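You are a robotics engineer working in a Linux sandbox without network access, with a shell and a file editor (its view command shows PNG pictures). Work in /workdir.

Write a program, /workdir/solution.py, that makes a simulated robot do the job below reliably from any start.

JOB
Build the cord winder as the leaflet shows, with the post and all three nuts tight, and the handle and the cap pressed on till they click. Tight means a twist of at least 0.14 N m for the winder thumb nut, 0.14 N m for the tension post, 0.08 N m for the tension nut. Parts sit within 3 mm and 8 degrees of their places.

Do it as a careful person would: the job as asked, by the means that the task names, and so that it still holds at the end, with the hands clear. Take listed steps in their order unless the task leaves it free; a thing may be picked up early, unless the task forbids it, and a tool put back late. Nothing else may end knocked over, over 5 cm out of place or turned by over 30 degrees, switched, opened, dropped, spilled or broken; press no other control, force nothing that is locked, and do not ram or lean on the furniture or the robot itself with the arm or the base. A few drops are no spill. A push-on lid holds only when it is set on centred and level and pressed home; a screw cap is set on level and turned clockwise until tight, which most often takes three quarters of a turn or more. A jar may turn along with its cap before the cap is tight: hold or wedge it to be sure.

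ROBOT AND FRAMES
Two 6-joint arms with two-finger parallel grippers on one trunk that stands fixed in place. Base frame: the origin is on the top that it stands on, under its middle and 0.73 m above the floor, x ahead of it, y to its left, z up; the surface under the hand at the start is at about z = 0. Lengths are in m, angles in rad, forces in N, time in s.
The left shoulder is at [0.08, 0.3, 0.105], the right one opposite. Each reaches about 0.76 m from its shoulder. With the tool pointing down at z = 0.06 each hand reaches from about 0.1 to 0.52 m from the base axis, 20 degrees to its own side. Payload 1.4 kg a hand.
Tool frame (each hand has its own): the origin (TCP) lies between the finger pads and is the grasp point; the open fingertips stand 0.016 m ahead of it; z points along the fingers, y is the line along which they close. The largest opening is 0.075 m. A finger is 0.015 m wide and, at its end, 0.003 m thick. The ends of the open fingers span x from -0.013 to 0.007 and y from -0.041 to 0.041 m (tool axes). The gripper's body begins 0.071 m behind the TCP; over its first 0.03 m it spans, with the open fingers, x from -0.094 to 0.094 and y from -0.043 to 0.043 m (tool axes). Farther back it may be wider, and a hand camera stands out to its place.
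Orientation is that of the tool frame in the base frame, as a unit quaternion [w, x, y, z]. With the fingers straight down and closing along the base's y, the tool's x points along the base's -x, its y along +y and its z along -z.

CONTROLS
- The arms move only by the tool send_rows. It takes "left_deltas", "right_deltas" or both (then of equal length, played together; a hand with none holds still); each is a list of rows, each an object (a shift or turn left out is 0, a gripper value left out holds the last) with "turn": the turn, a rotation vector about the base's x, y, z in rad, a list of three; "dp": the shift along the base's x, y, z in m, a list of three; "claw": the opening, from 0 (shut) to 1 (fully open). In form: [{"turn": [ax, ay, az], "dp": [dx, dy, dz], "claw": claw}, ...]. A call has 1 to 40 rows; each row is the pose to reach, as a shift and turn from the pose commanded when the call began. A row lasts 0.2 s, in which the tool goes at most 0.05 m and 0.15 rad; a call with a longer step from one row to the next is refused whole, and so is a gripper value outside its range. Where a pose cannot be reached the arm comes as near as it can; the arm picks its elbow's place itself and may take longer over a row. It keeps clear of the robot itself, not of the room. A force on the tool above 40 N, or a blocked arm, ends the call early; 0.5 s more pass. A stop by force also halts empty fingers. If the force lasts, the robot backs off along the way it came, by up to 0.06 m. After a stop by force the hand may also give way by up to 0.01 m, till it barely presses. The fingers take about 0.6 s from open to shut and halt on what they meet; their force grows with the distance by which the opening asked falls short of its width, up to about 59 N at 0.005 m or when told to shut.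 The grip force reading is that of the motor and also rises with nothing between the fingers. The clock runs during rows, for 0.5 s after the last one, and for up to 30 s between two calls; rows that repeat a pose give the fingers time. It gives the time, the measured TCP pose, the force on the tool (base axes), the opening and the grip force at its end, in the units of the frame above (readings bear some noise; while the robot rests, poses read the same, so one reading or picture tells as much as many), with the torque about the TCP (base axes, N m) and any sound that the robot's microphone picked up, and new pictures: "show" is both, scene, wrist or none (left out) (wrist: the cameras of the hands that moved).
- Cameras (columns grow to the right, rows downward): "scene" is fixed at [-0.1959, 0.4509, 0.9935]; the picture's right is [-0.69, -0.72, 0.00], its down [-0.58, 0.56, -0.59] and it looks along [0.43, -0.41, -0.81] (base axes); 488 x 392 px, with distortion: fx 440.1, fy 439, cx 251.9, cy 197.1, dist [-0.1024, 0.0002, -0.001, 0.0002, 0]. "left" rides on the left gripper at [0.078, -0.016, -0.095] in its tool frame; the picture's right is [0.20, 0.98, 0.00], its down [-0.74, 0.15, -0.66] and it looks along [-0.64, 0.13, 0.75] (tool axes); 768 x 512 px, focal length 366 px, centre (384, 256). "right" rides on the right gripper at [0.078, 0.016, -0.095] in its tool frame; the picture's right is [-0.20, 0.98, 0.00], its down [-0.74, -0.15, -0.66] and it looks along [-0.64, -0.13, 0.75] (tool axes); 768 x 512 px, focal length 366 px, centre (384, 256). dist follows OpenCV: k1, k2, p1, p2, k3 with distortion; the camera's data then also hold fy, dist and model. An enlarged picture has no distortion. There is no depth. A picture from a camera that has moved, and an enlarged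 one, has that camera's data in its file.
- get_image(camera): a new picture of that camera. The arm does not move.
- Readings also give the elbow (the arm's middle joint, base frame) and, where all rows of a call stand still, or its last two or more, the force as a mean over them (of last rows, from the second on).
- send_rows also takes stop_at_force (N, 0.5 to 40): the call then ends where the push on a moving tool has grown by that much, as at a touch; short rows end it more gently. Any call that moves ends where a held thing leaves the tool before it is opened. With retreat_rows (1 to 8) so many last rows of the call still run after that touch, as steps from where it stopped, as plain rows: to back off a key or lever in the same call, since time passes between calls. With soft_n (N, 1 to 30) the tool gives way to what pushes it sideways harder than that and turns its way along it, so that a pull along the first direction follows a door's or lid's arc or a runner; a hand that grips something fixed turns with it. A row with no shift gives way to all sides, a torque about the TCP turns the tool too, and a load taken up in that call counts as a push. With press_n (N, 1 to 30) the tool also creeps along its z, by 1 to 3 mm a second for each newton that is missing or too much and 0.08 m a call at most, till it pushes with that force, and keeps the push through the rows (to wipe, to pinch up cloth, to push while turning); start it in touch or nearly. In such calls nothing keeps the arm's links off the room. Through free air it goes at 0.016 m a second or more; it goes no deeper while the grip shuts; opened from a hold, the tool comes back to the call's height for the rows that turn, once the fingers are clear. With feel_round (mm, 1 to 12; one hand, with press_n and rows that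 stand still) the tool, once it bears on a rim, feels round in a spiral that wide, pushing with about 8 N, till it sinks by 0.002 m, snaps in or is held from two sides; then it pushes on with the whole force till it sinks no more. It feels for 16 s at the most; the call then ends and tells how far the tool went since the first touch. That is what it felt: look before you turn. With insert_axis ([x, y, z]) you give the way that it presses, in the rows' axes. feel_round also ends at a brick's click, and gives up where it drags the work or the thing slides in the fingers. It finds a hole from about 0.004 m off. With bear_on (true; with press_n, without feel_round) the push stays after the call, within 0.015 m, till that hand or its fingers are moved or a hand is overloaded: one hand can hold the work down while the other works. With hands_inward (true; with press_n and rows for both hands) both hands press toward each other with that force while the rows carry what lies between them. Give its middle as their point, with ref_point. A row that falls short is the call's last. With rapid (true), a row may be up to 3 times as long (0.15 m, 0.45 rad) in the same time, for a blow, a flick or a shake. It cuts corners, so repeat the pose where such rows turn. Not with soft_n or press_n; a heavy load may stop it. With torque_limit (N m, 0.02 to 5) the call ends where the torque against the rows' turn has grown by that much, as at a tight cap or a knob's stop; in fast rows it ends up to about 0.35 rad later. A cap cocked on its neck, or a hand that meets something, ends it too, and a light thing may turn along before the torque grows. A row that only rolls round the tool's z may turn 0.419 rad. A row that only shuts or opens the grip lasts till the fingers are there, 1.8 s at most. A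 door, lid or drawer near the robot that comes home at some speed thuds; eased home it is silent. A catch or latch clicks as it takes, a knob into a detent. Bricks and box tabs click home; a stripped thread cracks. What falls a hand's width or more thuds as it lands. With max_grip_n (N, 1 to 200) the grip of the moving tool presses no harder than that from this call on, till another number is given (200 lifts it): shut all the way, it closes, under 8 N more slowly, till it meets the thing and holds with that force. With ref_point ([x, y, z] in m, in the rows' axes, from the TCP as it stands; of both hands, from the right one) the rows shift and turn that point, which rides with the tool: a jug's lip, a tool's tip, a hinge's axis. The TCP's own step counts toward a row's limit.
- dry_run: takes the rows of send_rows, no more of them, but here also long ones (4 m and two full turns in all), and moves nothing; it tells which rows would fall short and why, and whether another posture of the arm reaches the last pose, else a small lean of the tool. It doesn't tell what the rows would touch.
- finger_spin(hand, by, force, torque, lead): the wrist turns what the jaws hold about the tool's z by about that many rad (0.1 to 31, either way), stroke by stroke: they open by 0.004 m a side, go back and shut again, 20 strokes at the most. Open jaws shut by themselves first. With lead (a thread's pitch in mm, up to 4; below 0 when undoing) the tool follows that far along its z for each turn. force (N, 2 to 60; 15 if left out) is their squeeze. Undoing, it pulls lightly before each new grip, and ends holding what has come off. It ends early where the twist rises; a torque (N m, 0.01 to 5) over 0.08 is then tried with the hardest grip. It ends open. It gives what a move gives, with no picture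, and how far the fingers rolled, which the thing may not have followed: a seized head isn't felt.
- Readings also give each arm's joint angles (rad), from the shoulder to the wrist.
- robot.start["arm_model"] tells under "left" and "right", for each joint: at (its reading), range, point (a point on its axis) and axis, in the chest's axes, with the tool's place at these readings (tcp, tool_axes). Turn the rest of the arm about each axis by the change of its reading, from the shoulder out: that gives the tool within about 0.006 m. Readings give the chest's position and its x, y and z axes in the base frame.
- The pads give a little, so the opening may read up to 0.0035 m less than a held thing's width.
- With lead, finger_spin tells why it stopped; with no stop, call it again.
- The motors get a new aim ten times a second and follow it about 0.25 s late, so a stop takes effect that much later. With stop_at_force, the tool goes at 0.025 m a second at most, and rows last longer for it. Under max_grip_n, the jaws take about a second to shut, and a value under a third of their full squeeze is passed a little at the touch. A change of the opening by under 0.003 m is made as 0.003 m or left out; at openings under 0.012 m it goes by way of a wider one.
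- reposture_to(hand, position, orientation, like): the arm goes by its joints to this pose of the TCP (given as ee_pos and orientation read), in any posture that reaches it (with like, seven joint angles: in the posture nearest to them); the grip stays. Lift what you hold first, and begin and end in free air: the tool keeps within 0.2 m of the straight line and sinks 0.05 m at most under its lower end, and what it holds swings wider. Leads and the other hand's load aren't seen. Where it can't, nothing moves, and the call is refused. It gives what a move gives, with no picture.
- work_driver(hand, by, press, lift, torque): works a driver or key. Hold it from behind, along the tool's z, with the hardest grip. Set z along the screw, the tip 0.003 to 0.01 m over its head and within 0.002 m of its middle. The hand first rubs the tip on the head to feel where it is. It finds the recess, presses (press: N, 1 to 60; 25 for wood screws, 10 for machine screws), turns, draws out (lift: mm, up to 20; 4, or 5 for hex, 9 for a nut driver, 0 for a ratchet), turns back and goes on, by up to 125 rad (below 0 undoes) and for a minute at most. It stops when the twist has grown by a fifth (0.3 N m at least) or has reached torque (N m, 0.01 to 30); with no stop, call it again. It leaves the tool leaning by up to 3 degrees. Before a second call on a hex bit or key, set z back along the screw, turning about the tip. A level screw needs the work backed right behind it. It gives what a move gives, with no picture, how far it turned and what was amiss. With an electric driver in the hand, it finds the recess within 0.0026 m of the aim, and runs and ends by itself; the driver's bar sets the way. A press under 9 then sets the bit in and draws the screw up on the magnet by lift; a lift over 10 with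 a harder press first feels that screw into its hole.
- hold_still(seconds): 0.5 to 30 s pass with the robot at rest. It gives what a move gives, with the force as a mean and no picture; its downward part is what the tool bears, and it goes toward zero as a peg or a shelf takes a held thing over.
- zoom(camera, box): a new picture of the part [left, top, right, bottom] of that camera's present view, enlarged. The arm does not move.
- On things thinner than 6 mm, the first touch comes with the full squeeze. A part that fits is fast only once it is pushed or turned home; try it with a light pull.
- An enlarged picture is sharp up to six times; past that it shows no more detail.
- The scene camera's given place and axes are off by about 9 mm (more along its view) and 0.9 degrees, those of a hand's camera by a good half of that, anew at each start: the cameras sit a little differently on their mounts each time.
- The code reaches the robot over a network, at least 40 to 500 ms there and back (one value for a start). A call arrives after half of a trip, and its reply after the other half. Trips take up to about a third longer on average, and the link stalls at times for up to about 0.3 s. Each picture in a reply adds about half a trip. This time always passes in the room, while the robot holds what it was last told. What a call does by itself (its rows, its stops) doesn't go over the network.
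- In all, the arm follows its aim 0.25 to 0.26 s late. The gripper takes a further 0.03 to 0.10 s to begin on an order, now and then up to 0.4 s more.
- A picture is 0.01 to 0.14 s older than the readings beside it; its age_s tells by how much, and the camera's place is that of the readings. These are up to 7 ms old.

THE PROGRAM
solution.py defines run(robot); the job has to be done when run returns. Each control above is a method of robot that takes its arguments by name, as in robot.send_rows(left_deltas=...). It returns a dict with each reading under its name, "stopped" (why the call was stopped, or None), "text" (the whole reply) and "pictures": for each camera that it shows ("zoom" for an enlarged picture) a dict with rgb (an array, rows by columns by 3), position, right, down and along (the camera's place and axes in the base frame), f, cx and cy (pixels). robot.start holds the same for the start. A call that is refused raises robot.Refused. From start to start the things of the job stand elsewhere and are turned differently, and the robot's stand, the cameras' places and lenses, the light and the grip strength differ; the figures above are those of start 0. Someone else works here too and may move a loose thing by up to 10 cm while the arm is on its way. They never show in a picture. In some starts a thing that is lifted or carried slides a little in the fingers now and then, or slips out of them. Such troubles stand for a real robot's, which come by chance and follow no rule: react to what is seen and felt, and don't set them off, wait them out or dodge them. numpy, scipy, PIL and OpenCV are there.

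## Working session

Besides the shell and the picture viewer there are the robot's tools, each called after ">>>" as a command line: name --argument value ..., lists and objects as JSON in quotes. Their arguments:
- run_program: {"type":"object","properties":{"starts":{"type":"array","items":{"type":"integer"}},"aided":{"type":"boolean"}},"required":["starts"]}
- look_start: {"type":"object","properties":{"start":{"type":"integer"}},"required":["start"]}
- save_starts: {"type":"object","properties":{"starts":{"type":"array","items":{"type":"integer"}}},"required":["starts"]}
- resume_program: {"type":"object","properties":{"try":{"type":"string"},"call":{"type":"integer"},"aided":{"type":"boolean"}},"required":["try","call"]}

Start 0 reads:
clock: 0.0
left_ee_pos: [0.3955, 0.2952, 0.1117]
left_orientation: [-0.011, -0.001, 1.0, -0.004]
left_contact_force: [0.4, 0.9, 0.3]
left_moment: [0.01, 0.03, 0.0]
left_finger_gap: 0.0749
left_finger_force: 0.0
left_joint angles: [0.009, 0.442, 0.0, 1.342, 1.381, 1.562, 0.012]
left_elbow: [0.193, 0.2989, 0.344]
right_ee_pos: [0.3967, -0.2957, 0.1185]
right_orientation: [-0.017, -0.004, 1.0, 0.003]
right_contact_force: [-0.2, 0.6, -0.6]
right_moment: [0.0, 0.0, -0.03]
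right_finger_gap: 0.0749
right_finger_force: 0.1
right_joint angles: [0.009, 0.461, 0.0, 1.288, 1.428, 1.564, 0.002]
right_elbow: [0.1969, -0.299, 0.3421]
chest position: [0.0, 0.0002, 0.1051]
chest axes: [[1.0, 0.0, 0.0], [0.0, 1.0, 0.0], [0.0, 0.0, 1.0]]
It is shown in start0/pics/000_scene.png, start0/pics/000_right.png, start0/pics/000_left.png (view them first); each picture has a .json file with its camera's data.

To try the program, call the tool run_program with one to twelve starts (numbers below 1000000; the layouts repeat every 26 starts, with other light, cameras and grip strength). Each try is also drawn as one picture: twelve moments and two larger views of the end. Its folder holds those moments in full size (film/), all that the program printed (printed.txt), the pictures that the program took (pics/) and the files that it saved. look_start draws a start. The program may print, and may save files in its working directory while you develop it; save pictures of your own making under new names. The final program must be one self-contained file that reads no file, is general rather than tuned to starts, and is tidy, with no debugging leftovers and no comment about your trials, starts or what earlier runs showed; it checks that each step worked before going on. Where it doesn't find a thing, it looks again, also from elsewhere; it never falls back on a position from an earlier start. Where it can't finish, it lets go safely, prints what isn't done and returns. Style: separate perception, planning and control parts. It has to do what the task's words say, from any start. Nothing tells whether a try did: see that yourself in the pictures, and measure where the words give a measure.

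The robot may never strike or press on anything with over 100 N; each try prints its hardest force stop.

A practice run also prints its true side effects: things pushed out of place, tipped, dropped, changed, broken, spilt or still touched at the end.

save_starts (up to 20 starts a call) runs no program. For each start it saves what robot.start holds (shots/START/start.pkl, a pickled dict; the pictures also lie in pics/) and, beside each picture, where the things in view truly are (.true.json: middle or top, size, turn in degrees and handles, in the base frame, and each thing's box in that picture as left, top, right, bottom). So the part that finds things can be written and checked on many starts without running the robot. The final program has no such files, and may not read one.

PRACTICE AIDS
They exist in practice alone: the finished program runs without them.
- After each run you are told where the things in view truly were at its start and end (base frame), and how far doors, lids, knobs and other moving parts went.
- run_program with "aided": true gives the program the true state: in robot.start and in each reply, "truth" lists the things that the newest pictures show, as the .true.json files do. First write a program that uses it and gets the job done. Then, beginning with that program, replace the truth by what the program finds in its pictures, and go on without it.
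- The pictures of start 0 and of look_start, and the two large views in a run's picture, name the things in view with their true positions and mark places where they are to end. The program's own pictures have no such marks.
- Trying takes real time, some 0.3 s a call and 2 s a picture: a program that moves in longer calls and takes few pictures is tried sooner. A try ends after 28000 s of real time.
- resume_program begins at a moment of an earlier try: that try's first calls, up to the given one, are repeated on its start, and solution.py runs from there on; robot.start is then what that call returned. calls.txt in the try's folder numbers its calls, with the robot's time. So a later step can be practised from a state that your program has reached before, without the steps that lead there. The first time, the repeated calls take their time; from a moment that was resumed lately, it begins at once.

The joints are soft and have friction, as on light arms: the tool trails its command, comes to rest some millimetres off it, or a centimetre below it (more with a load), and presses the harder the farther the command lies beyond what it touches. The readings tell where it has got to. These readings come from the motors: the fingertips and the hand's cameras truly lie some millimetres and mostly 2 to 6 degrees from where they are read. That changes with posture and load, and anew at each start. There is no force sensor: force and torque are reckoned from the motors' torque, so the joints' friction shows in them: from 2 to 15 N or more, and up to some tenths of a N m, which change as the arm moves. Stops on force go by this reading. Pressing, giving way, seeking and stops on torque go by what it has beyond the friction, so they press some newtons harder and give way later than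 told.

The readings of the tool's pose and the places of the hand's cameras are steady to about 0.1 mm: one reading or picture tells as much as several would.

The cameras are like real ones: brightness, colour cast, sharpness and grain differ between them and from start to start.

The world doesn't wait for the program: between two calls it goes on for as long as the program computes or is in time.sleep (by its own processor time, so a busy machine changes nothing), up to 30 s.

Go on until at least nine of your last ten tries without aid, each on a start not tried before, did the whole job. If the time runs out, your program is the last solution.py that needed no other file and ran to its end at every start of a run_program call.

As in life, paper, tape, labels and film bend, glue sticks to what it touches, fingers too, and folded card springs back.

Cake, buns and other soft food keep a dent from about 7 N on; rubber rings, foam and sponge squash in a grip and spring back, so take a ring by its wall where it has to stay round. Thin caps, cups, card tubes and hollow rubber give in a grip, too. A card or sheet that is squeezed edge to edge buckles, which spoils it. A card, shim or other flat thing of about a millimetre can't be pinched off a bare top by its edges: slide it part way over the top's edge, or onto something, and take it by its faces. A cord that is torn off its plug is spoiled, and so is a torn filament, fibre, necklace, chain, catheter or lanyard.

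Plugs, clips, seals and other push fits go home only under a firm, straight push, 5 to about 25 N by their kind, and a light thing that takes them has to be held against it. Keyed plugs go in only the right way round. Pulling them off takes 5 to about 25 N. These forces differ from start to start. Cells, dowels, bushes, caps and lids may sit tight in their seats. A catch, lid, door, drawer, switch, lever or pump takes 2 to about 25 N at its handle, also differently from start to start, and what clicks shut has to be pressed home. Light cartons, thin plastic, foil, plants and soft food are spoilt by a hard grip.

```bash
cd /workdir; ls -laR . | head -50; cat start0/pics/*.json; nproc; free -g; python3 -c "import cv2, scipy, numpy, sys; print(cv2.__version__, scipy.__version__, numpy.__version__, sys.version)"; pip list 2>/dev/null
```

```text
.:
total 16
drwxr-xr-x  4 agent agent 4096 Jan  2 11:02 .
drwxr-xr-x 22 root  root  4096 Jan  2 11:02 ..
drwxr-xr-x  2 agent agent 4096 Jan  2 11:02 pics
drwxr-xr-x  3 agent agent 4096 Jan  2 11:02 start0

./pics:
total 8
drwxr-xr-x 2 agent agent 4096 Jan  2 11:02 .
drwxr-xr-x 4 agent agent 4096 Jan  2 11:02 ..

./start0:
total 12
drwxr-xr-x 3 agent agent 4096 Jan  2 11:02 .
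drwxr-xr-x 4 agent agent 4096 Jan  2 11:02 ..
drwxr-xr-x 2 agent agent 4096 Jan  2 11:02 pics

./start0/pics:
total 1088
drwxr-xr-x 2 agent agent   4096 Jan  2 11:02 .
drwxr-xr-x 3 agent agent   4096 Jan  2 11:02 ..
-rw-r--r-- 1 agent agent    198 Jan  1  1970 000_left.json
-rw-r--r-- 1 agent agent 339569 Jan  1  1970 000_left.png
-rw-r--r-- 1 agent agent    200 Jan  1  1970 000_right.json
-rw-r--r-- 1 agent agent 466961 Jan  1  1970 000_right.png
-rw-r--r-- 1 agent agent    277 Jan  1  1970 000_scene.json
-rw-r--r-- 1 agent agent 278530 Jan  1  1970 000_scene.png
{"position": [0.3199, 0.2787, 0.2086], "right": [-0.206, 0.9786, -0.0046], "down": [0.7526, 0.1614, 0.6383], "along": [0.6254, 0.1281, -0.7697], "f": 366.4, "cx": 384.0, "cy": 256.0, "age_s": 0.113}{"position": [0.3225, -0.2811, 0.2167], "right": [0.1954, 0.9807, -0.001], "down": [0.7629, -0.1515, 0.6286], "along": [0.6163, -0.1236, -0.7778], "f": 366.4, "cx": 384.0, "cy": 256.0, "age_s": 0.108}{"position": [-0.1959, 0.4509, 0.9935], "right": [-0.6941, -0.7199, 0.0], "down": [-0.5809, 0.5601, -0.5906], "along": [0.4251, -0.4099, -0.807], "f": 440.1, "cx": 251.9, "cy": 197.1, "fy": 439.0, "dist": [-0.1024, 0.0002, -0.001, 0.0002, 0], "model": "radial", "age_s": 0.105}2
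               total        used        free      shared  buff/cache   available
Mem:               3           0           3           0           0           3
Swap:              0           0           0
4.12.0 1.16.1 2.3.5 3.13.15 (main, Aug  5 2026, 12:25:43) [GCC 15.3.0]
```

View /workdir/start0/pics/000_scene.png

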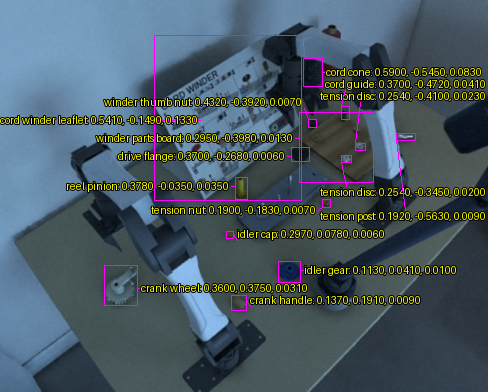

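View /workdir/start0/pics/000_right.png

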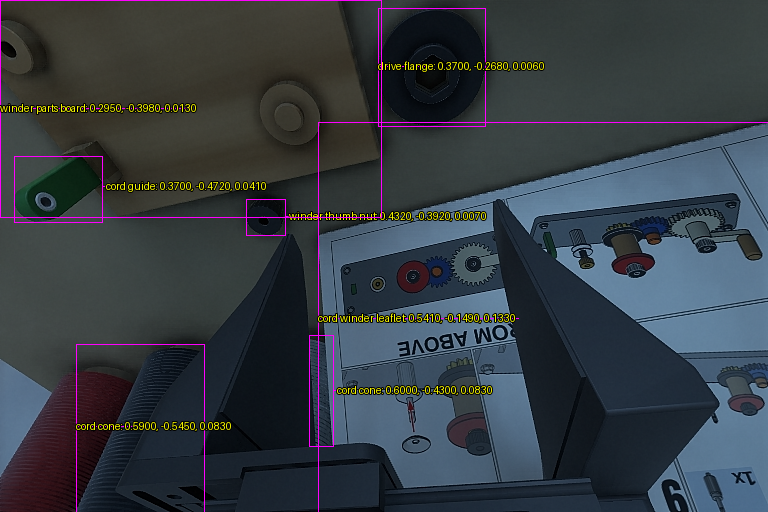

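View /workdir/start0/pics/000_left.png

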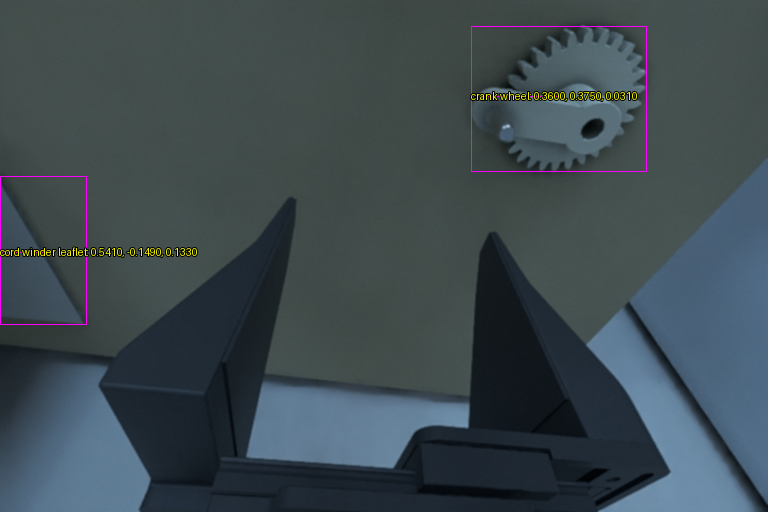

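>>> save_starts --starts '[0,1,2,3,4,5,6,7,8,9,10,11,12]'

```text
shots/0: start.pkl, pics/000_scene.true.json, pics/000_right.true.json, pics/000_left.true.json
shots/1: start.pkl, pics/000_scene.true.json, pics/000_right.true.json, pics/000_left.true.json
shots/2: start.pkl, pics/000_scene.true.json, pics/000_right.true.json, pics/000_left.true.json
shots/3: start.pkl, pics/000_scene.true.json, pics/000_right.true.json, pics/000_left.true.json
shots/4: start.pkl, pics/000_scene.true.json, pics/000_right.true.json, pics/000_left.true.json
shots/5: start.pkl, pics/000_scene.true.json, pics/000_right.true.json, pics/000_left.true.json
shots/6: start.pkl, pics/000_scene.true.json, pics/000_right.true.json, pics/000_left.true.json
shots/7: start.pkl, pics/000_scene.true.json, pics/000_right.true.json, pics/000_left.true.json
shots/8: start.pkl, pics/000_scene.true.json, pics/000_right.true.json, pics/000_left.true.json
shots/9: start.pkl, pics/000_scene.true.json, pics/000_right.true.json, pics/000_left.true.json
shots/10: start.pkl, pics/000_scene.true.json, pics/000_right.true.json, pics/000_left.true.json
shots/11: start.pkl, pics/000_scene.true.json, pics/000_right.true.json, pics/000_left.true.json
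shots/12: start.pkl, pics/000_scene.true.json, pics/000_right.true.json, pics/000_left.true.json
```

>>> look_start --start 1

```text
clock: 0.0
left_ee_pos: [0.2876, 0.3726, 0.1149]
left_orientation: [-0.015, -0.003, 1.0, -0.008]
left_contact_force: [0.6, -0.4, -1.3]
left_moment: [-0.02, -0.02, 0.0]
left_finger_gap: 0.0749
left_finger_force: 0.1
left_joint angles: [-0.267, 0.065, 0.0, 1.805, 1.306, 1.562, -0.262]
left_elbow: [0.0962, 0.3099, 0.3683]
right_ee_pos: [0.3966, -0.2952, 0.1186]
right_orientation: [-0.018, 0.001, 1.0, 0.004]
right_contact_force: [0.4, 0.0, -0.8]
right_moment: [-0.01, 0.05, 0.0]
right_finger_gap: 0.0749
right_finger_force: 0.1
right_joint angles: [0.009, 0.463, 0.0, 1.286, 1.429, 1.562, 0.01]
right_elbow: [0.198, -0.2988, 0.341]
chest position: [0.0, 0.0001, 0.1051]
chest axes: [[1.0, 0.0, 0.0], [0.0, 1.0, 0.0], [0.0, 0.0, 1.0]]
pictures: runs/002_start1/pics/000_scene.png, runs/002_start1/pics/000_right.png, runs/002_start1/pics/000_left.png
```

```bash
cd /workdir; ls -R shots/0 runs; cat shots/0/pics/000_scene.true.json; echo; python3 -c "
import pickle
d=pickle.load(open('shots/0/start.pkl','rb'))
for k,v in d.items():
    if k=='pictures':
        for c,p in v.items(): print(c,{a:(b if a!='rgb' else b.shape) for a,b in p.items()})
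    else: print(k,repr(v))
"
```

```text
runs:
002_start1

runs/002_start1:
pics

runs/002_start1/pics:
000_left.json
000_left.png
000_right.json
000_right.png
000_scene.json
000_scene.png

shots/0:
pics
start.pkl

shots/0/pics:
000_left.json
000_left.png
000_left.true.json
000_right.json
000_right.png
000_right.true.json
000_scene.json
000_scene.png
000_scene.true.json
{"time_s": 0.0, "things": [{"name": "crank wheel", "centre": [0.36, 0.375, 0.031], "size": [0.096, 0.074, 0.062], "yaw": 93.0, "tilt": 0, "foot_top_z": [0.0, 0.062], "box": [104, 265, 137, 305]}, {"name": "idler gear", "centre": [0.113, 0.041, 0.01], "size": [0.054, 0.054, 0.02], "yaw": -129.0, "tilt": 0, "foot_top_z": [0.0, 0.02], "box": [278, 261, 300, 282]}, {"name": "reel pinion", "centre": [0.378, -0.035, 0.035], "size": [0.034, 0.034, 0.07], "yaw": 163.0, "tilt": 0, "foot_top_z": [0.0, 0.07], "box": [235, 177, 247, 199]}, {"name": "drive flange", "centre": [0.37, -0.268, 0.006], "size": [0.056, 0.056, 0.012], "yaw": -70.0, "tilt": 0, "foot_top_z": [0.0, 0.012], "box": [291, 147, 309, 161]}, {"name": "tension disc", "centre": [0.254, -0.345, 0.02], "size": [0.028, 0.028, 0.005], "yaw": -90.0, "tilt": 180, "foot_top_z": [0.017, 0.022], "box": [341, 155, 351, 162]}, {"name": "tension disc", "centre": [0.254, -0.41, 0.023], "size": [0.028, 0.028, 0.005], "yaw": -90.0, "tilt": 0, "foot_top_z": [0.021, 0.026], "box": [355, 143, 365, 150]}, {"name": "cord guide", "centre": [0.37, -0.472, 0.041], "size": [0.008, 0.018, 0.057], "yaw": -90.0, "tilt": 0, "foot_top_z": [0.013, 0.069], "box": [341, 106, 349, 119]}, {"name": "idler cap", "centre": [0.297, 0.078, 0.006], "size": [0.018, 0.018, 0.011], "yaw": -105.0, "tilt": 0, "foot_top_z": [0.0, 0.011], "box": [226, 231, 233, 238]}, {"name": "crank handle", "centre":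 [0.137, 0.191, 0.009], "size": [0.019, 0.019, 0.036], "yaw": -176.0, "tilt": 89, "foot_top_z": [0.0, 0.019], "box": [231, 295, 246, 310]}, {"name": "winder thumb nut", "centre": [0.432, -0.392, 0.007], "size": [0.024, 0.024, 0.014], "yaw": 179.0, "tilt": 0, "foot_top_z": [0.0, 0.014], "box": [308, 119, 316, 127]}, {"name": "tension post", "centre": [0.192, -0.563, 0.009], "size": [0.018, 0.018, 0.07], "yaw": -130.0, "tilt": 90, "foot_top_z": [0.0, 0.018], "box": [396, 133, 415, 140]}, {"name": "tension nut", "centre": [0.19, -0.183, 0.007], "size": [0.02, 0.02, 0.013], "yaw": 134.0, "tilt": 0, "foot_top_z": [0.0, 0.013], "box": [322, 199, 330, 207]}, {"name": "winder parts board", "centre": [0.295, -0.398, 0.013], "size": [0.185, 0.226, 0.025], "yaw": -90.0, "tilt": 0, "foot_top_z": [0.0, 0.025], "box": [299, 112, 373, 182]}, {"name": "cord winder leaflet", "centre": [0.541, -0.149, 0.133], "size": [0.42, 0.193, 0.265], "yaw": -86.0, "tilt": 0, "foot_top_z": [0.0, 0.265], "box": [154, 35, 301, 200]}, {"name": "cord cone", "centre": [0.6, -0.43, 0.083], "size": [0.095, 0.095, 0.165], "yaw": -90.0, "tilt": 0, "foot_top_z": [0.0, 0.165]}, {"name": "cord cone", "centre": [0.59, -0.545, 0.083], "size": [0.095, 0.095, 0.165], "yaw": -90.0, "tilt": 0, "foot_top_z": [0.0, 0.165], "box": [303, 58, 322, 86]}]}
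stopped None
text 'clock: 0.0\nleft_ee_pos: [0.3955, 0.2952, 0.1117]\nleft_orientation: [-0.011, -0.001, 1.0, -0.004]\nleft_contact_force: [0.4, 0.9, 0.3]\nleft_moment: [0.01, 0.03, 0.0]\nleft_finger_gap: 0.0749\nleft_finger_force: 0.0\nleft_joint angles: [0.009, 0.442, 0.0, 1.342, 1.381, 1.562, 0.012]\nleft_elbow: [0.193, 0.2989, 0.344]\nright_ee_pos: [0.3967, -0.2957, 0.1185]\nright_orientation: [-0.017, -0.004, 1.0, 0.003]\nright_contact_force: [-0.2, 0.6, -0.6]\nright_moment: [0.0, 0.0, -0.03]\nright_finger_gap: 0.0749\nright_finger_force: 0.1\nright_joint angles: [0.009, 0.461, 0.0, 1.288, 1.428, 1.564, 0.002]\nright_elbow: [0.1969, -0.299, 0.3421]\nchest position: [0.0, 0.0002, 0.1051]\nchest axes: [[1.0, 0.0, 0.0], [0.0, 1.0, 0.0], [0.0, 0.0, 1.0]]'
clock 0.0
left_ee_pos [0.3955, 0.2952, 0.1117]
left_orientation [-0.011, -0.001, 1.0, -0.004]
left_contact_force [0.4, 0.9, 0.3]
left_moment [0.01, 0.03, 0.0]
left_finger_gap 0.0749
left_finger_force 0.0
left_joint angles [0.009, 0.442, 0.0, 1.342, 1.381, 1.562, 0.012]
left_elbow [0.193, 0.2989, 0.344]
right_ee_pos [0.3967, -0.2957, 0.1185]
right_orientation [-0.017, -0.004, 1.0, 0.003]
right_contact_force [-0.2, 0.6, -0.6]
right_moment [0.0, 0.0, -0.03]
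right_finger_gap 0.0749
right_finger_force 0.1
right_joint angles [0.009, 0.461, 0.0, 1.288, 1.428, 1.564, 0.002]
right_elbow [0.1969, -0.299, 0.3421]
chest position [0.0, 0.0002, 0.1051]
chest axes [[1.0, 0.0, 0.0], [0.0, 1.0, 0.0], [0.0, 0.0, 1.0]]
scene {'position': array([-0.1959,  0.4509,  0.9935]), 'right': array([-0.6941, -0.7199,  0.    ]), 'down': array([-0.5809,  0.5601, -0.5906]), 'along': array([ 0.4251, -0.4099, -0.807 ]), 'f': 440.1, 'cx': 251.9, 'cy': 197.1, 'fy': 439.0, 'dist': array([-0.1024,  0.0002, -0.001 ,  0.0002,  0.    ]), 'model': 'radial', 'age_s': 0.105, 'rgb': (392, 488, 3)}
right {'position': array([ 0.3225, -0.2811,  0.2167]), 'right': array([ 0.1954,  0.9807, -0.001 ]), 'down': array([ 0.7629, -0.1515,  0.6286]), 'along': array([ 0.6163, -0.1236, -0.7778]), 'f': 366.4, 'cx': 384.0, 'cy': 256.0, 'age_s': 0.108, 'rgb': (512, 768, 3)}
left {'position': array([0.3199, 0.2787, 0.2086]), 'right': array([-0.206 ,  0.9786, -0.0046]), 'down': array([0.7526, 0.1614, 0.6383]), 'along': array([ 0.6254,  0.1281, -0.7697]), 'f': 366.4, 'cx': 384.0, 'cy': 256.0, 'age_s': 0.113, 'rgb': (512, 768, 3)}
arm_model {'left': {'at': [0.00908, 0.4407, 0.0, 1.34146, 1.3809, 1.56224, 0.01152], 'range': [[-2.58309, 3.01942], [-1.53589, 2.05949], [0.0, 0.0], [0.03491, 3.05433], [-1.53589, 1.53589], [0.03491, 3.10669], [-2.05949, 2.05949]], 'point': [[0.06, 0.3, -0.0409], [0.08, 0.2998, 0.0], [0.08, 0.2998, 0.0], [0.1926, 0.2988, 0.2388], [0.4447, 0.2965, 0.2461], [0.4826, 0.2962, 0.1713], [0.4424, 0.2962, 0.1368]], 'axis': [[0.0, 0.0, -1.0], [0.009, 1.0, 0.0], [0.0, 0.0, 0.0], [0.009, 1.0, 0.0], [0.009, 1.0, 0.0], [0.9997, -0.009, -0.0215], [0.0216, 0.0083, 0.9997]], 'slides': [False, False, False, False, False, False, False], 'tcp': [0.3956, 0.2951, 0.0068], 'tool_axes':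 [[-0.9998, -0.0025, 0.0216], [-0.0026, 1.0, -0.0082], [-0.0216, -0.0083, -0.9997]]}, 'right': {'at': [0.00873, 0.46059, 0.0, 1.2884, 1.42768, 1.56312, 0.00209], 'range': [[-2.58309, 3.01942], [-1.53589, 2.05949], [0.0, 0.0], [0.03491, 3.05433], [-1.53589, 1.53589], [0.03491, 3.10669], [-2.05949, 2.05949]], 'point': [[0.06, -0.3, -0.0409], [0.08, -0.2998, 0.0], [0.08, -0.2998, 0.0], [0.1974, -0.2988, 0.2365], [0.4491, -0.2965, 0.2521], [0.486, -0.2962, 0.1768], [0.4453, -0.2963, 0.1429]], 'axis': [[0.0, 0.0, 1.0], [-0.0088, 1.0, 0.0], [0.0, 0.0, 0.0], [-0.0088, 1.0, 0.0], [-0.0088, 1.0, 0.0], [-0.9993, -0.0088, 0.0352], [-0.0352, 0.0074, -0.9994]], 'slides': [False, False, False, False, False, False, False], 'tcp': [0.3967, -0.2957, 0.0135], 'tool_axes': [[-0.9994, -0.0066, 0.0352], [-0.0064, 1.0, 0.0076], [-0.0352, 0.0074, -0.9994]]}}
```

View /workdir/runs/002_start1/pics/000_scene.png

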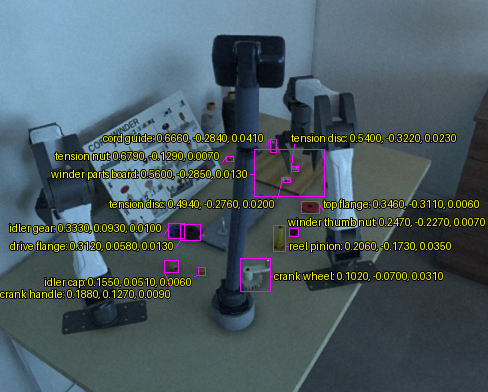

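```bash
cd /workdir; mkdir -p v tools; cat > tools/mont.py <<'E'
import sys, cv2, numpy as np
def mont(files,out,cols=3,scale=1.0,gamma=0.7):
    ims=[]
    for f in files:
        im=cv2.imread(f) if isinstance(f,str) else f
        im=(255*(im/255.)**gamma).astype(np.uint8)
        if scale!=1: im=cv2.resize(im,None,fx=scale,fy=scale,interpolation=cv2.INTER_AREA if scale<1 else cv2.INTER_CUBIC)
        if isinstance(f,str): cv2.putText(im,f[-34:],(3,12),0,0.42,(0,255,255),1)
        ims.append(im)
    h=max(i.shape[0] for i in ims); w=max(i.shape[1] for i in ims)
    rows=(len(ims)+cols-1)//cols
    M=np.zeros((rows*h,cols*w,3),np.uint8)
    for k,i in enumerate(ims):
        M[k//cols*h:k//cols*h+i.shape[0],k%cols*w:k%cols*w+i.shape[1]]=i
    cv2.imwrite(out,M)
if __name__=='__main__':
    mont(sys.argv[4:],sys.argv[1],int(sys.argv[2]),float(sys.argv[3]))
E
python3 tools/mont.py v/a.png 3 1 shots/{0,1,2,3,4,5,6,7,8}/pics/000_scene.png
python3 - <<'E'
import json,glob,pickle
for s in range(13):
    th={}
    for c in ('scene','left','right'):
        for t in json.load(open(f'/workdir/shots/{s}/pics/000_{c}.true.json'))['things']:
            th[(t['name'],tuple(t['centre']))]=t
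    d=pickle.load(open(f'/workdir/shots/{s}/start.pkl','rb'))
    print('==',s,d['pictures']['scene']['position'],d['left_ee_pos'],d['right_ee_pos'])
    if s<4:
      for k,t in sorted(th.items()): print('  ',t['name'],t['centre'],t['size'],t['yaw'],t['tilt'],t['foot_top_z'],t.get('handles',''))
E
```

```text
== 0 [-0.1959  0.4509  0.9935] [0.3955, 0.2952, 0.1117] [0.3967, -0.2957, 0.1185]
   cord cone [0.59, -0.545, 0.083] [0.095, 0.095, 0.165] -90.0 0 [0.0, 0.165] 
   cord cone [0.6, -0.43, 0.083] [0.095, 0.095, 0.165] -90.0 0 [0.0, 0.165] 
   cord guide [0.37, -0.472, 0.041] [0.008, 0.018, 0.057] -90.0 0 [0.013, 0.069] 
   cord winder leaflet [0.541, -0.149, 0.133] [0.42, 0.193, 0.265] -86.0 0 [0.0, 0.265] 
   crank handle [0.137, 0.191, 0.009] [0.019, 0.019, 0.036] -176.0 89 [0.0, 0.019] 
   crank wheel [0.36, 0.375, 0.031] [0.096, 0.074, 0.062] 93.0 0 [0.0, 0.062] 
   drive flange [0.37, -0.268, 0.006] [0.056, 0.056, 0.012] -70.0 0 [0.0, 0.012] 
   idler cap [0.297, 0.078, 0.006] [0.018, 0.018, 0.011] -105.0 0 [0.0, 0.011] 
   idler gear [0.113, 0.041, 0.01] [0.054, 0.054, 0.02] -129.0 0 [0.0, 0.02] 
   reel pinion [0.378, -0.035, 0.035] [0.034, 0.034, 0.07] 163.0 0 [0.0, 0.07] 
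   tension disc [0.254, -0.41, 0.023] [0.028, 0.028, 0.005] -90.0 0 [0.021, 0.026] 
   tension disc [0.254, -0.345, 0.02] [0.028, 0.028, 0.005] -90.0 180 [0.017, 0.022] 
   tension nut [0.19, -0.183, 0.007] [0.02, 0.02, 0.013] 134.0 0 [0.0, 0.013] 
   tension post [0.192, -0.563, 0.009] [0.018, 0.018, 0.07] -130.0 90 [0.0, 0.018] 
   winder parts board [0.295, -0.398, 0.013] [0.185, 0.226, 0.025] -90.0 0 [0.0, 0.025] 
   winder thumb nut [0.432, -0.392, 0.007] [0.024, 0.024, 0.014] 179.0 0 [0.0, 0.014] 
== 1 [-0.7546  0.1314  0.914 ] [0.2876, 0.3726, 0.1149] [0.3966, -0.2952, 0.1186]
   cord guide [0.666, -0.284, 0.041] [0.008, 0.018, 0.057] -45.0 0 [0.013, 0.069] 
   crank handle [0.188, 0.127, 0.009] [0.019, 0.019, 0.036] -146.0 89 [0.0, 0.019] 
   crank wheel [0.102, -0.07, 0.031] [0.096, 0.074, 0.062] 89.0 0 [0.0, 0.062] 
   drive flange [0.312, 0.058, 0.013] [0.056, 0.056, 0.012] -89.0 14 [-0.002, 0.028] 
   idler cap [0.155, 0.051, 0.006] [0.018, 0.018, 0.011] -141.0 0 [0.0, 0.011] 
   idler gear [0.333, 0.093, 0.01] [0.054, 0.054, 0.02] 161.0 0 [0.0, 0.02] 
   reel pinion [0.206, -0.173, 0.035] [0.034, 0.034, 0.07] -104.0 0 [0.0, 0.07] 
   tension disc [0.494, -0.276, 0.02] [0.028, 0.028, 0.005] -45.0 180 [0.017, 0.022] 
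   tension disc [0.54, -0.322, 0.023] [0.028, 0.028, 0.005] -45.0 0 [0.021, 0.026] 
   tension nut [0.679, -0.129, 0.007] [0.02, 0.02, 0.013] -86.0 0 [0.0, 0.013] 
   tension post [0.695, -0.231, 0.009] [0.018, 0.018, 0.07] -49.0 90 [0.0, 0.018] 
   tension spring [0.564, -0.107, 0.007] [0.009, 0.01, 0.014] 134.0 0 [0.0, 0.014] 
   top flange [0.346, -0.311, 0.006] [0.056, 0.056, 0.012] 0.0 0 [0.0, 0.012] 
   winder parts board [0.56, -0.285, 0.013] [0.185, 0.226, 0.025] -45.0 0 [0.0, 0.025] 
   winder thumb nut [0.247, -0.227, 0.007] [0.024, 0.024, 0.014] 170.0 0 [0.0, 0.014] 
   winder thumb nut [0.442, -0.408, 0.007] [0.024, 0.024, 0.014] 175.0 0 [0.0, 0.014] 
== 2 [ 0.6002 -0.9205  0.7701] [0.3036, 0.2957, 0.1352] [0.3957, -0.2949, 0.119]
   cord guide [0.666, -0.284, 0.041] [0.008, 0.018, 0.057] -45.0 0 [0.013, 0.069] 
   crank handle [0.085, -0.071, 0.009] [0.019, 0.019, 0.036] -133.0 89 [0.0, 0.019] 
   crank wheel [0.219, -0.128, 0.031] [0.096, 0.074, 0.062] 126.0 0 [0.0, 0.062] 
   drive flange [0.316, -0.272, 0.006] [0.056, 0.056, 0.012] -110.0 0 [0.0, 0.012] 
   idler cap [0.1, -0.005, 0.006] [0.018, 0.018, 0.011] -77.0 0 [0.0, 0.011] 
   idler gear [0.153, 0.041, 0.01] [0.054, 0.054, 0.02] 90.0 0 [0.0, 0.02] 
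   reel core [0.31, -0.174, 0.022] [0.033, 0.034, 0.044] -77.0 0 [0.0, 0.044] 
   reel pinion [0.249, 0.091, 0.035] [0.034, 0.034, 0.07] -19.0 0 [0.0, 0.07] 
   tension disc [0.494, -0.276, 0.02] [0.028, 0.028, 0.005] -45.0 180 [0.017, 0.022] 
   tension disc [0.54, -0.322, 0.023] [0.028, 0.028, 0.005] -45.0 0 [0.021, 0.026] 
   tension nut [0.532, -0.515, 0.007] [0.02, 0.02, 0.013] 51.0 0 [0.0, 0.013] 
   tension post [0.714, -0.215, 0.009] [0.018, 0.018, 0.07] -142.0 90 [0.0, 0.018] 
   tension spring [0.41, -0.155, 0.021] [0.009, 0.01, 0.014] -19.0 0 [0.014, 0.028] 
   top flange [0.357, -0.512, 0.006] [0.056, 0.056, 0.012] 11.0 0 [0.0, 0.012] 
   winder thumb nut [0.348, -0.332, 0.007] [0.024, 0.024, 0.014] -28.0 0 [0.0, 0.014] 
   winder thumb nut [0.617, -0.454, 0.007] [0.024, 0.024, 0.014] -46.0 0 [0.0, 0.014] 
== 3 [ 0.579  -1.1756  0.9885] [0.2979, 0.243, 0.1265] [0.1895, -0.629, 0.1158]
   cord guide [0.666, -0.426, 0.041] [0.008, 0.018, 0.057] -45.0 0 [0.013, 0.069] 
   cord winder leaflet [0.528, -0.032, 0.133] [0.42, 0.193, 0.265] -45.0 0 [0.0, 0.265] 
   crank handle [0.16, -0.224, 0.009] [0.019, 0.019, 0.036] -92.0 89 [0.0, 0.019] 
   crank wheel [0.103, 0.128, 0.031] [0.096, 0.074, 0.062] 107.0 0 [0.0, 0.062] 
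   drive flange [0.293, -0.38, 0.006] [0.056, 0.056, 0.012] 142.0 0 [0.0, 0.012] 
   idler gear [0.173, -0.13, 0.01] [0.054, 0.054, 0.02] 106.0 0 [0.0, 0.02] 
   reel core [0.504, -0.306, 0.022] [0.033, 0.034, 0.044] 123.0 0 [0.0, 0.044] 
   reel pinion [0.295, -0.032, 0.035] [0.034, 0.034, 0.07] 18.0 0 [0.0, 0.07] 
   tension disc [0.494, -0.418, 0.02] [0.028, 0.028, 0.005] -45.0 180 [0.017, 0.022] 
   tension disc [0.54, -0.464, 0.023] [0.028, 0.028, 0.005] -45.0 0 [0.021, 0.026] 
   tension nut [0.635, -0.274, 0.007] [0.02, 0.02, 0.013] 155.0 0 [0.0, 0.013] 
   tension post [0.454, -0.434, 0.021] [0.018, 0.018, 0.07] -2.0 90 [0.01, 0.031] 
   top flange [0.412, -0.577, 0.006] [0.056, 0.056, 0.012] 71.0 0 [0.0, 0.012] 
   winder parts board [0.56, -0.426, 0.013] [0.185, 0.226, 0.025] -45.0 0 [0.0, 0.025] 
   winder thumb nut [0.168, -0.294, 0.007] [0.024, 0.024, 0.014] -103.0 0 [0.0, 0.014] 
   winder thumb nut [0.305, -0.3, 0.007] [0.024, 0.024, 0.014] -148.0 0 [0.0, 0.014] 
== 4 [-0.2926  0.6446  0.7689] [0.3969, 0.2952, 0.1238] [0.396, -0.2948, 0.1259]
== 5 [-0.2193  0.3999  0.771 ] [0.3958, 0.2949, 0.1166] [0.1888, -0.629, 0.1205]
== 6 [-0.1856 -0.0145  0.9718] [0.2912, 0.3738, 0.1138] [0.3961, -0.2956, 0.1184]
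== 7 [-0.6265  0.0074  0.9894] [0.2975, 0.2434, 0.1265] [0.3983, -0.2948, 0.119]
== 8 [-0.047 -0.525  0.822] [0.3962, 0.296, 0.1121] [0.3965, -0.295, 0.1184]
== 9 [-0.0756  0.4315  0.8924] [0.3969, 0.295, 0.1127] [0.396, -0.2948, 0.1194]
== 10 [-0.623   0.3206  1.0774] [0.3056, 0.2957, 0.1159] [0.3973, -0.2955, 0.1265]
== 11 [-0.8284  0.0119  0.8214] [0.3023, 0.2956, 0.1413] [0.3962, -0.2954, 0.1182]
== 12 [-0.0271  0.3379  0.9512] [0.3948, 0.2954, 0.1132] [0.1893, -0.6293, 0.1187]
```

View /workdir/v/a.png

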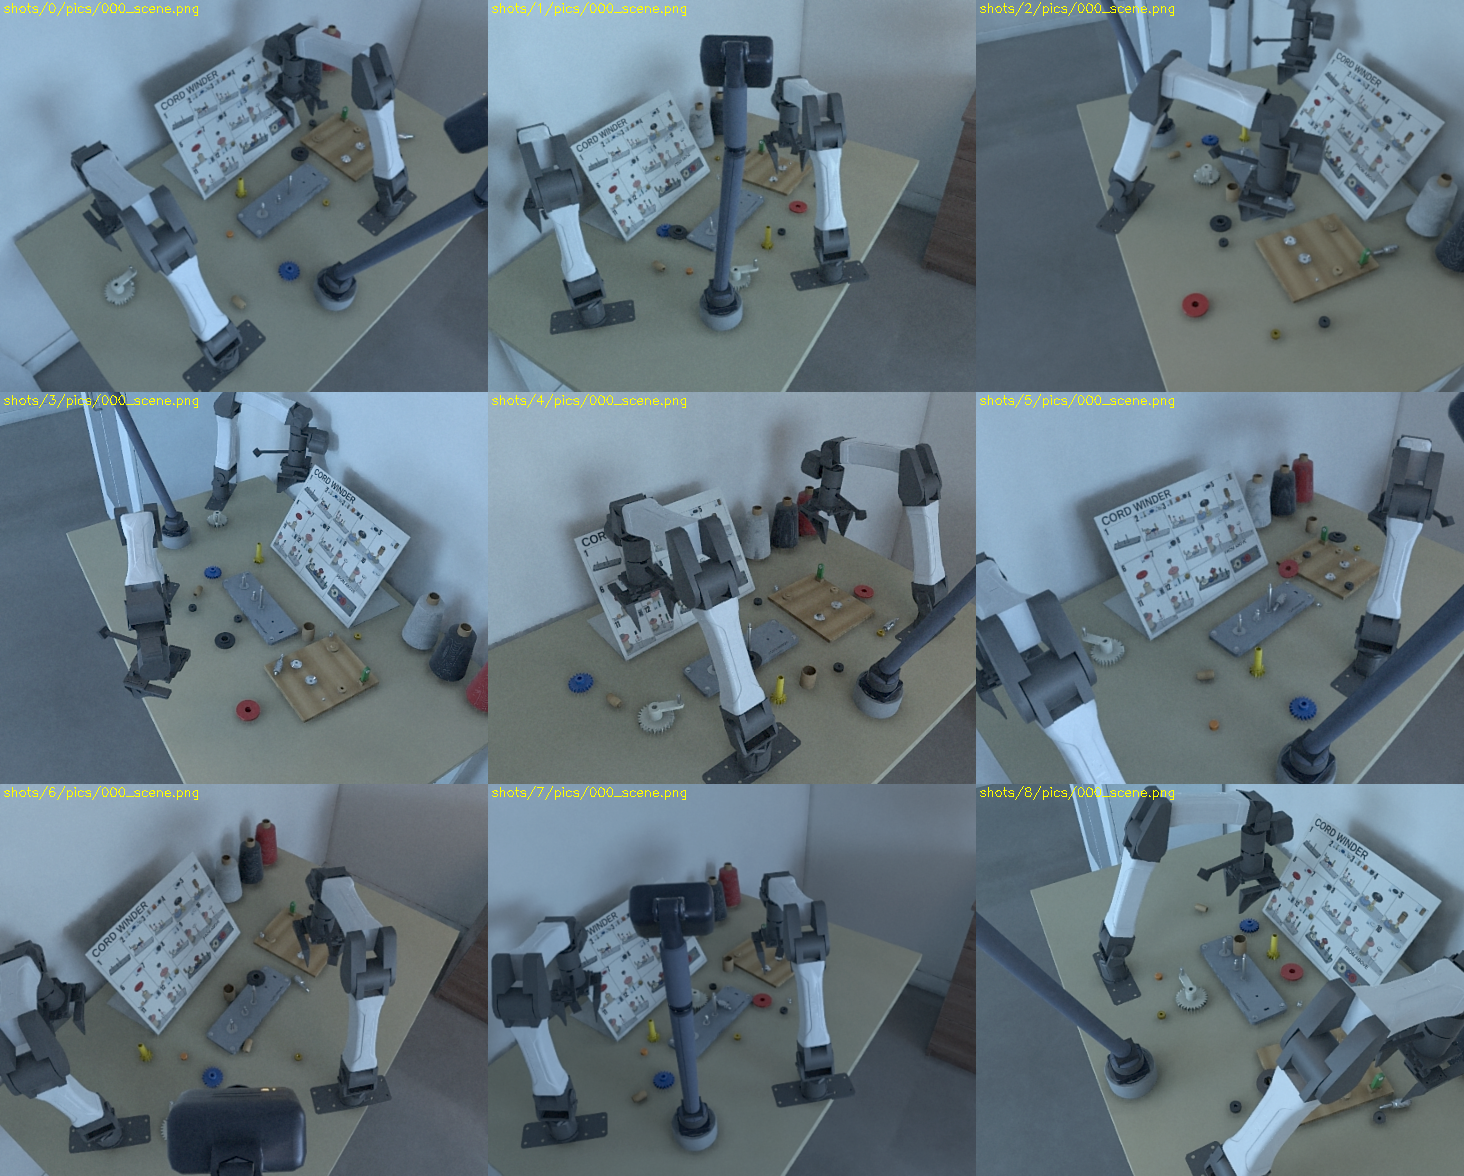

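```bash
cd /workdir; cat > solution.py <<'E'
def run(robot):
    for box in ([115,75,295,250],[115,95,205,170],[190,70,280,145],[130,150,220,225],[210,125,300,200],[140,185,230,260],[215,160,305,235],[225,185,345,275],[295,115,410,215]):
        r=robot.zoom(camera='scene',box=box)
        p=r['pictures']['zoom']
        print(box,p['rgb'].shape,{k:v for k,v in p.items() if k!='rgb'}, r['text'], list(r.keys()))
    print(robot.start['truth'])
    print(dir(robot))
E
```

```text
(no output)
```

>>> run_program --starts '[5]' --aided true

```text
start 5: the program ran to its end; ended at 3 s after 9 calls; force stops 0; side effects: none; picture: runs/003_start5/film.png
truly, at the start (base frame, m): crank wheel middle [0.508, 0.08, 0.031], turned -153.0 degrees; idler gear middle [0.093, -0.112, 0.01], turned -144.0 degrees; reel pinion middle [0.225, -0.123, 0.035], turned 146.0 degrees; drive flange middle [0.418, -0.695, 0.006], turned -14.0 degrees; reel core middle [0.5, -0.67, 0.022], turned 164.0 degrees; top flange middle [0.406, -0.446, 0.014], turned -125.0 degrees; tension disc middle [0.304, -0.495, 0.02], turned -90.0 degrees; tension disc middle [0.304, -0.56, 0.023], turned -90.0 degrees; cord guide middle [0.42, -0.622, 0.041], turned -90.0 degrees; winder thumb nut middle [0.41, -0.53, 0.019], turned 37.0 degrees; idler cap middle [0.189, 0.04, 0.006], turned -4.0 degrees; crank handle middle [0.291, -0.033, 0.009], turned 56.0 degrees; winder thumb nut middle [0.244, -0.493, 0.019], turned -133.0 degrees; tension post middle [0.326, -0.312, 0.023], turned 105.0 degrees; tension nut middle [0.338, -0.679, 0.007], turned -118.0 degrees; winder parts board middle [0.345, -0.548, 0.013], turned -90.0 degrees
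truly, at the end (base frame, m): crank wheel middle [0.508, 0.08, 0.031], turned -153.0 degrees; idler gear middle [0.093, -0.112, 0.01], turned -144.0 degrees; reel pinion middle [0.225, -0.123, 0.035], turned 146.0 degrees; drive flange middle [0.418, -0.695, 0.006], turned -14.0 degrees; reel core middle [0.5, -0.67, 0.022], turned 164.0 degrees; top flange middle [0.406, -0.446, 0.014], turned -125.0 degrees; tension disc middle [0.304, -0.495, 0.02], turned -90.0 degrees; tension disc middle [0.304, -0.56, 0.023], turned -90.0 degrees; tension spring middle [0.263, -0.394, 0.005], turned 99.0 degrees; cord guide middle [0.42, -0.622, 0.041], turned -90.0 degrees; winder thumb nut middle [0.41, -0.53, 0.019], turned 37.0 degrees; idler cap middle [0.189, 0.04, 0.006], turned -4.0 degrees; crank handle middle [0.291, -0.033, 0.009], turned 56.0 degrees; winder thumb nut middle [0.244, -0.493, 0.019], turned -133.0 degrees; tension post middle [0.326, -0.312, 0.023], turned 105.0 degrees; tension nut middle [0.338, -0.679, 0.007], turned -118.0 degrees
 'reel pinion', 'centre': [0.225, -0.123, 0.035], 'size': [0.034, 0.034, 0.07], 'yaw': 146.0, 'tilt': 0, 'foot_top_z': [0.0, 0.07]}, {'name': 'drive flange', 'centre': [0.418, -0.695, 0.006], 'size': [0.056, 0.056, 0.012], 'yaw': -14.0, 'tilt': 0, 'foot_top_z': [0.0, 0.012]}, {'name': 'reel core', 'centre': [0.5, -0.67, 0.022], 'size': [0.033, 0.034, 0.044], 'yaw': 164.0, 'tilt': 0, 'foot_top_z': [0.0, 0.044]}, {'name': 'top flange', 'centre': [0.406, -0.446, 0.014], 'size': [0.056, 0.056, 0.012], 'yaw': -125.0, 'tilt': 30, 'foot_top_z': [-0.011, 0.038]}, {'name': 'tension disc', 'centre': [0.304, -0.495, 0.02], 'size': [0.028, 0.028, 0.005], 'yaw': -90.0, 'tilt': 180, 'foot_top_z': [0.017, 0.022]}, {'name': 'tension disc',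 'centre': [0.304, -0.56, 0.023], 'size': [0.028, 0.028, 0.005], 'yaw': -90.0, 'tilt': 0, 'foot_top_z': [0.021, 0.026]}, {'name': 'cord guide', 'centre': [0.42, -0.622, 0.041], 'size': [0.008, 0.018, 0.057], 'yaw': -90.0, 'tilt': 0, 'foot_top_z': [0.013, 0.069]}, {'name': 'winder thumb nut', 'centre': [0.41, -0.53, 0.019], 'size': [0.024, 0.024, 0.014], 'yaw': 37.0, 'tilt': 0, 'foot_top_z': [0.012, 0.026]}, {'name': 'idler cap', 'centre': [0.189, 0.04, 0.006], 'size': [0.018, 0.018, 0.011], 'yaw': -4.0, 'tilt': 0, 'foot_top_z': [0.0, 0.011]}, {'name': 'crank handle', 'centre': [0.291, -0.033, 0.009], 'size': [0.019, 0.019, 0.036], 'yaw': 56.0, 'tilt': 89, 'foot_top_z': [0.0, 0.019]}, {'name': 'winder thumb nut', 'centre': [0.244, -0.493, 0.019], 'size': [0.024, 0.024, 0.014], 'yaw': -133.0, 'tilt': 0, 'foot_top_z': [0.012, 0.026]}, {'name': 'tension post', 'centre': [0.326, -0.312, 0.023], 'size': [0.018, 0.018, 0.07], 'yaw': 105.0, 'tilt': 90, 'foot_top_z': [0.014, 0.032]}, {'name': 'tension nut', 'centre': [0.338, -0.679, 0.007], 'size': [0.02, 0.02, 0.013], 'yaw': -118.0, 'tilt': 0, 'foot_top_z': [0.0, 0.013]}, {'name': 'winder parts board', 'centre': [0.345, -0.548, 0.013], 'size': [0.185, 0.226, 0.025], 'yaw': -90.0, 'tilt': 0, 'foot_top_z': [0.0, 0.025]}]
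['Refused', '__class__', '__copy__', '__deepcopy__', '__delattr__', '__dict__', '__dir__', '__doc__', '__eq__', '__firstlineno__', '__format__', '__ge__', '__getattr__', '__getattribute__', '__getstate__', '__gt__', '__hash__', '__init__', '__init_subclass__', '__le__', '__lt__', '__module__', '__ne__', '__new__', '__reduce__', '__reduce_ex__', '__repr__', '__setattr__', '__sizeof__', '__static_attributes__', '__str__', '__subclasshook__', '__weakref__', '_answer', '_n', 'start']
```

```bash
cd /workdir; ls -R runs/003_start5; cut -c1-400 runs/003_start5/printed.txt | head -20; cat runs/003_start5/calls.txt
```

```text
runs/003_start5:
calls.txt
film
film.png
pics
printed.txt
solution.py

runs/003_start5/film:
00_0s.png
01_0s.png
02_0s.png
03_0s.png
04_0s.png
05_0s.png
06_3s.png
07_3s.png
08_3s.png
09_3s.png
10_3s.png
11_3s.png

runs/003_start5/pics:
000_left.json
000_left.png
000_right.json
000_right.png
000_scene.json
000_scene.png
001_zoom.json
001_zoom.png
002_zoom.json
002_zoom.png
003_zoom.json
003_zoom.png
004_zoom.json
004_zoom.png
005_zoom.json
005_zoom.png
006_zoom.json
006_zoom.png
007_zoom.json
007_zoom.png
008_zoom.json
008_zoom.png
009_zoom.json
009_zoom.png
[115, 75, 295, 250] (392, 488, 3) {'position': array([-0.2193,  0.3999,  0.771 ]), 'right': array([-0.7073, -0.7069,  0.    ]), 'down': array([-0.435 ,  0.4352, -0.7883]), 'along': array([ 0.5572, -0.5575, -0.6153]), 'f': 1032.9, 'cx': 349.2, 'cy': 273.5, 'age_s': 0.014} 2.20 times; it has an f, cx and cy of its own ['stopped', 'text', '2.20 times; it has an f, cx and cy of its own', 'truth', 'pic
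[115, 95, 205, 170] (392, 488, 3) {'position': array([-0.2193,  0.3999,  0.771 ]), 'right': array([-0.7073, -0.7069,  0.    ]), 'down': array([-0.435 ,  0.4352, -0.7883]), 'along': array([ 0.5572, -0.5575, -0.6153]), 'f': 2403.1, 'cx': 719.5, 'cy': 530.7, 'age_s': 0.026} 5.12 times; it has an f, cx and cy of its own ['stopped', 'text', '5.12 times; it has an f, cx and cy of its own', 'truth', 'pic
[190, 70, 280, 145] (392, 488, 3) {'position': array([-0.2193,  0.3999,  0.771 ]), 'right': array([-0.7073, -0.7069,  0.    ]), 'down': array([-0.435 ,  0.4352, -0.7883]), 'along': array([ 0.5572, -0.5575, -0.6153]), 'f': 2411.3, 'cx': 331.8, 'cy': 660.4, 'age_s': 0.039} 5.14 times; it has an f, cx and cy of its own ['stopped', 'text', '5.14 times; it has an f, cx and cy of its own', 'truth', 'pic
[130, 150, 220, 225] (392, 488, 3) {'position': array([-0.2193,  0.3999,  0.771 ]), 'right': array([-0.7073, -0.7069,  0.    ]), 'down': array([-0.435 ,  0.4352, -0.7883]), 'along': array([ 0.5572, -0.5575, -0.6153]), 'f': 2425.4, 'cx': 644.0, 'cy': 245.7, 'age_s': 0.042} 5.17 times; it has an f, cx and cy of its own ['stopped', 'text', '5.17 times; it has an f, cx and cy of its own', 'truth', 'pi
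[210, 125, 300, 200] (392, 488, 3) {'position': array([-0.2193,  0.3999,  0.771 ]), 'right': array([-0.7073, -0.7069,  0.    ]), 'down': array([-0.435 ,  0.4352, -0.7883]), 'along': array([ 0.5572, -0.5575, -0.6153]), 'f': 2439.5, 'cx': 227.7, 'cy': 376.5, 'age_s': 0.031} 5.20 times; it has an f, cx and cy of its own ['stopped', 'text', '5.20 times; it has an f, cx and cy of its own', 'truth', 'pi
[140, 185, 230, 260] (392, 488, 3) {'position': array([-0.2193,  0.3999,  0.771 ]), 'right': array([-0.7073, -0.7069,  0.    ]), 'down': array([-0.435 ,  0.4352, -0.7883]), 'along': array([ 0.5572, -0.5575, -0.6153]), 'f': 2428.2, 'cx': 592.4, 'cy': 62.7, 'age_s': 0.044} 5.17 times; it has an f, cx and cy of its own ['stopped', 'text', '5.17 times; it has an f, cx and cy of its own', 'truth', 'pic
[215, 160, 305, 235] (392, 488, 3) {'position': array([-0.2193,  0.3999,  0.771 ]), 'right': array([-0.7073, -0.7069,  0.    ]), 'down': array([-0.435 ,  0.4352, -0.7883]), 'along': array([ 0.5572, -0.5575, -0.6153]), 'f': 2439.5, 'cx': 201.6, 'cy': 193.7, 'age_s': 0.023} 5.20 times; it has an f, cx and cy of its own ['stopped', 'text', '5.20 times; it has an f, cx and cy of its own', 'truth', 'pi
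[225, 185, 345, 275] (392, 488, 3) {'position': array([-0.2193,  0.3999,  0.771 ]), 'right': array([-0.7073, -0.7069,  0.    ]), 'down': array([-0.435 ,  0.4352, -0.7883]), 'along': array([ 0.5572, -0.5575, -0.6153]), 'f': 1895.7, 'cx': 108.9, 'cy': 61.3, 'age_s': 0.036} 4.04 times; it has an f, cx and cy of its own ['stopped', 'text', '4.04 times; it has an f, cx and cy of its own', 'truth', 'pic
[295, 115, 410, 215] (392, 488, 3) {'position': array([-0.2193,  0.3999,  0.771 ]), 'right': array([-0.7073, -0.7069,  0.    ]), 'down': array([-0.435 ,  0.4352, -0.7883]), 'along': array([ 0.5572, -0.5575, -0.6153]), 'f': 1808.5, 'cx': -148.4, 'cy': 321.4, 'age_s': 0.038} 3.85 times; it has an f, cx and cy of its own ['stopped', 'text', '3.85 times; it has an f, cx and cy of its own', 'truth', 'p
[{'name': 'crank wheel', 'centre': [0.508, 0.08, 0.031], 'size': [0.096, 0.074, 0.062], 'yaw': -153.0, 'tilt': 0, 'foot_top_z': [0.0, 0.062]}, {'name': 'idler gear', 'centre': [0.093, -0.112, 0.01], 'size': [0.054, 0.054, 0.02], 'yaw': -144.0, 'tilt': 0, 'foot_top_z': [0.0, 0.02]}, {'name': 'reel pinion', 'centre': [0.225, -0.123, 0.035], 'size': [0.034, 0.034, 0.07], 'yaw': 146.0, 'tilt': 0, 'foo
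['Refused', '__class__', '__copy__', '__deepcopy__', '__delattr__', '__dict__', '__dir__', '__doc__', '__eq__', '__firstlineno__', '__format__', '__ge__', '__getattr__', '__getattribute__', '__getstate__', '__gt__', '__hash__', '__init__', '__init_subclass__', '__le__', '__lt__', '__module__', '__ne__', '__new__', '__reduce__', '__reduce_ex__', '__repr__', '__setattr__', '__sizeof__', '__static_at
1 0.1 s zoom
2 0.4 s zoom
3 0.7 s zoom
4 1.0 s zoom
5 1.2 s zoom
6 1.5 s zoom
7 1.8 s zoom
8 2.1 s zoom
9 2.4 s zoom
```

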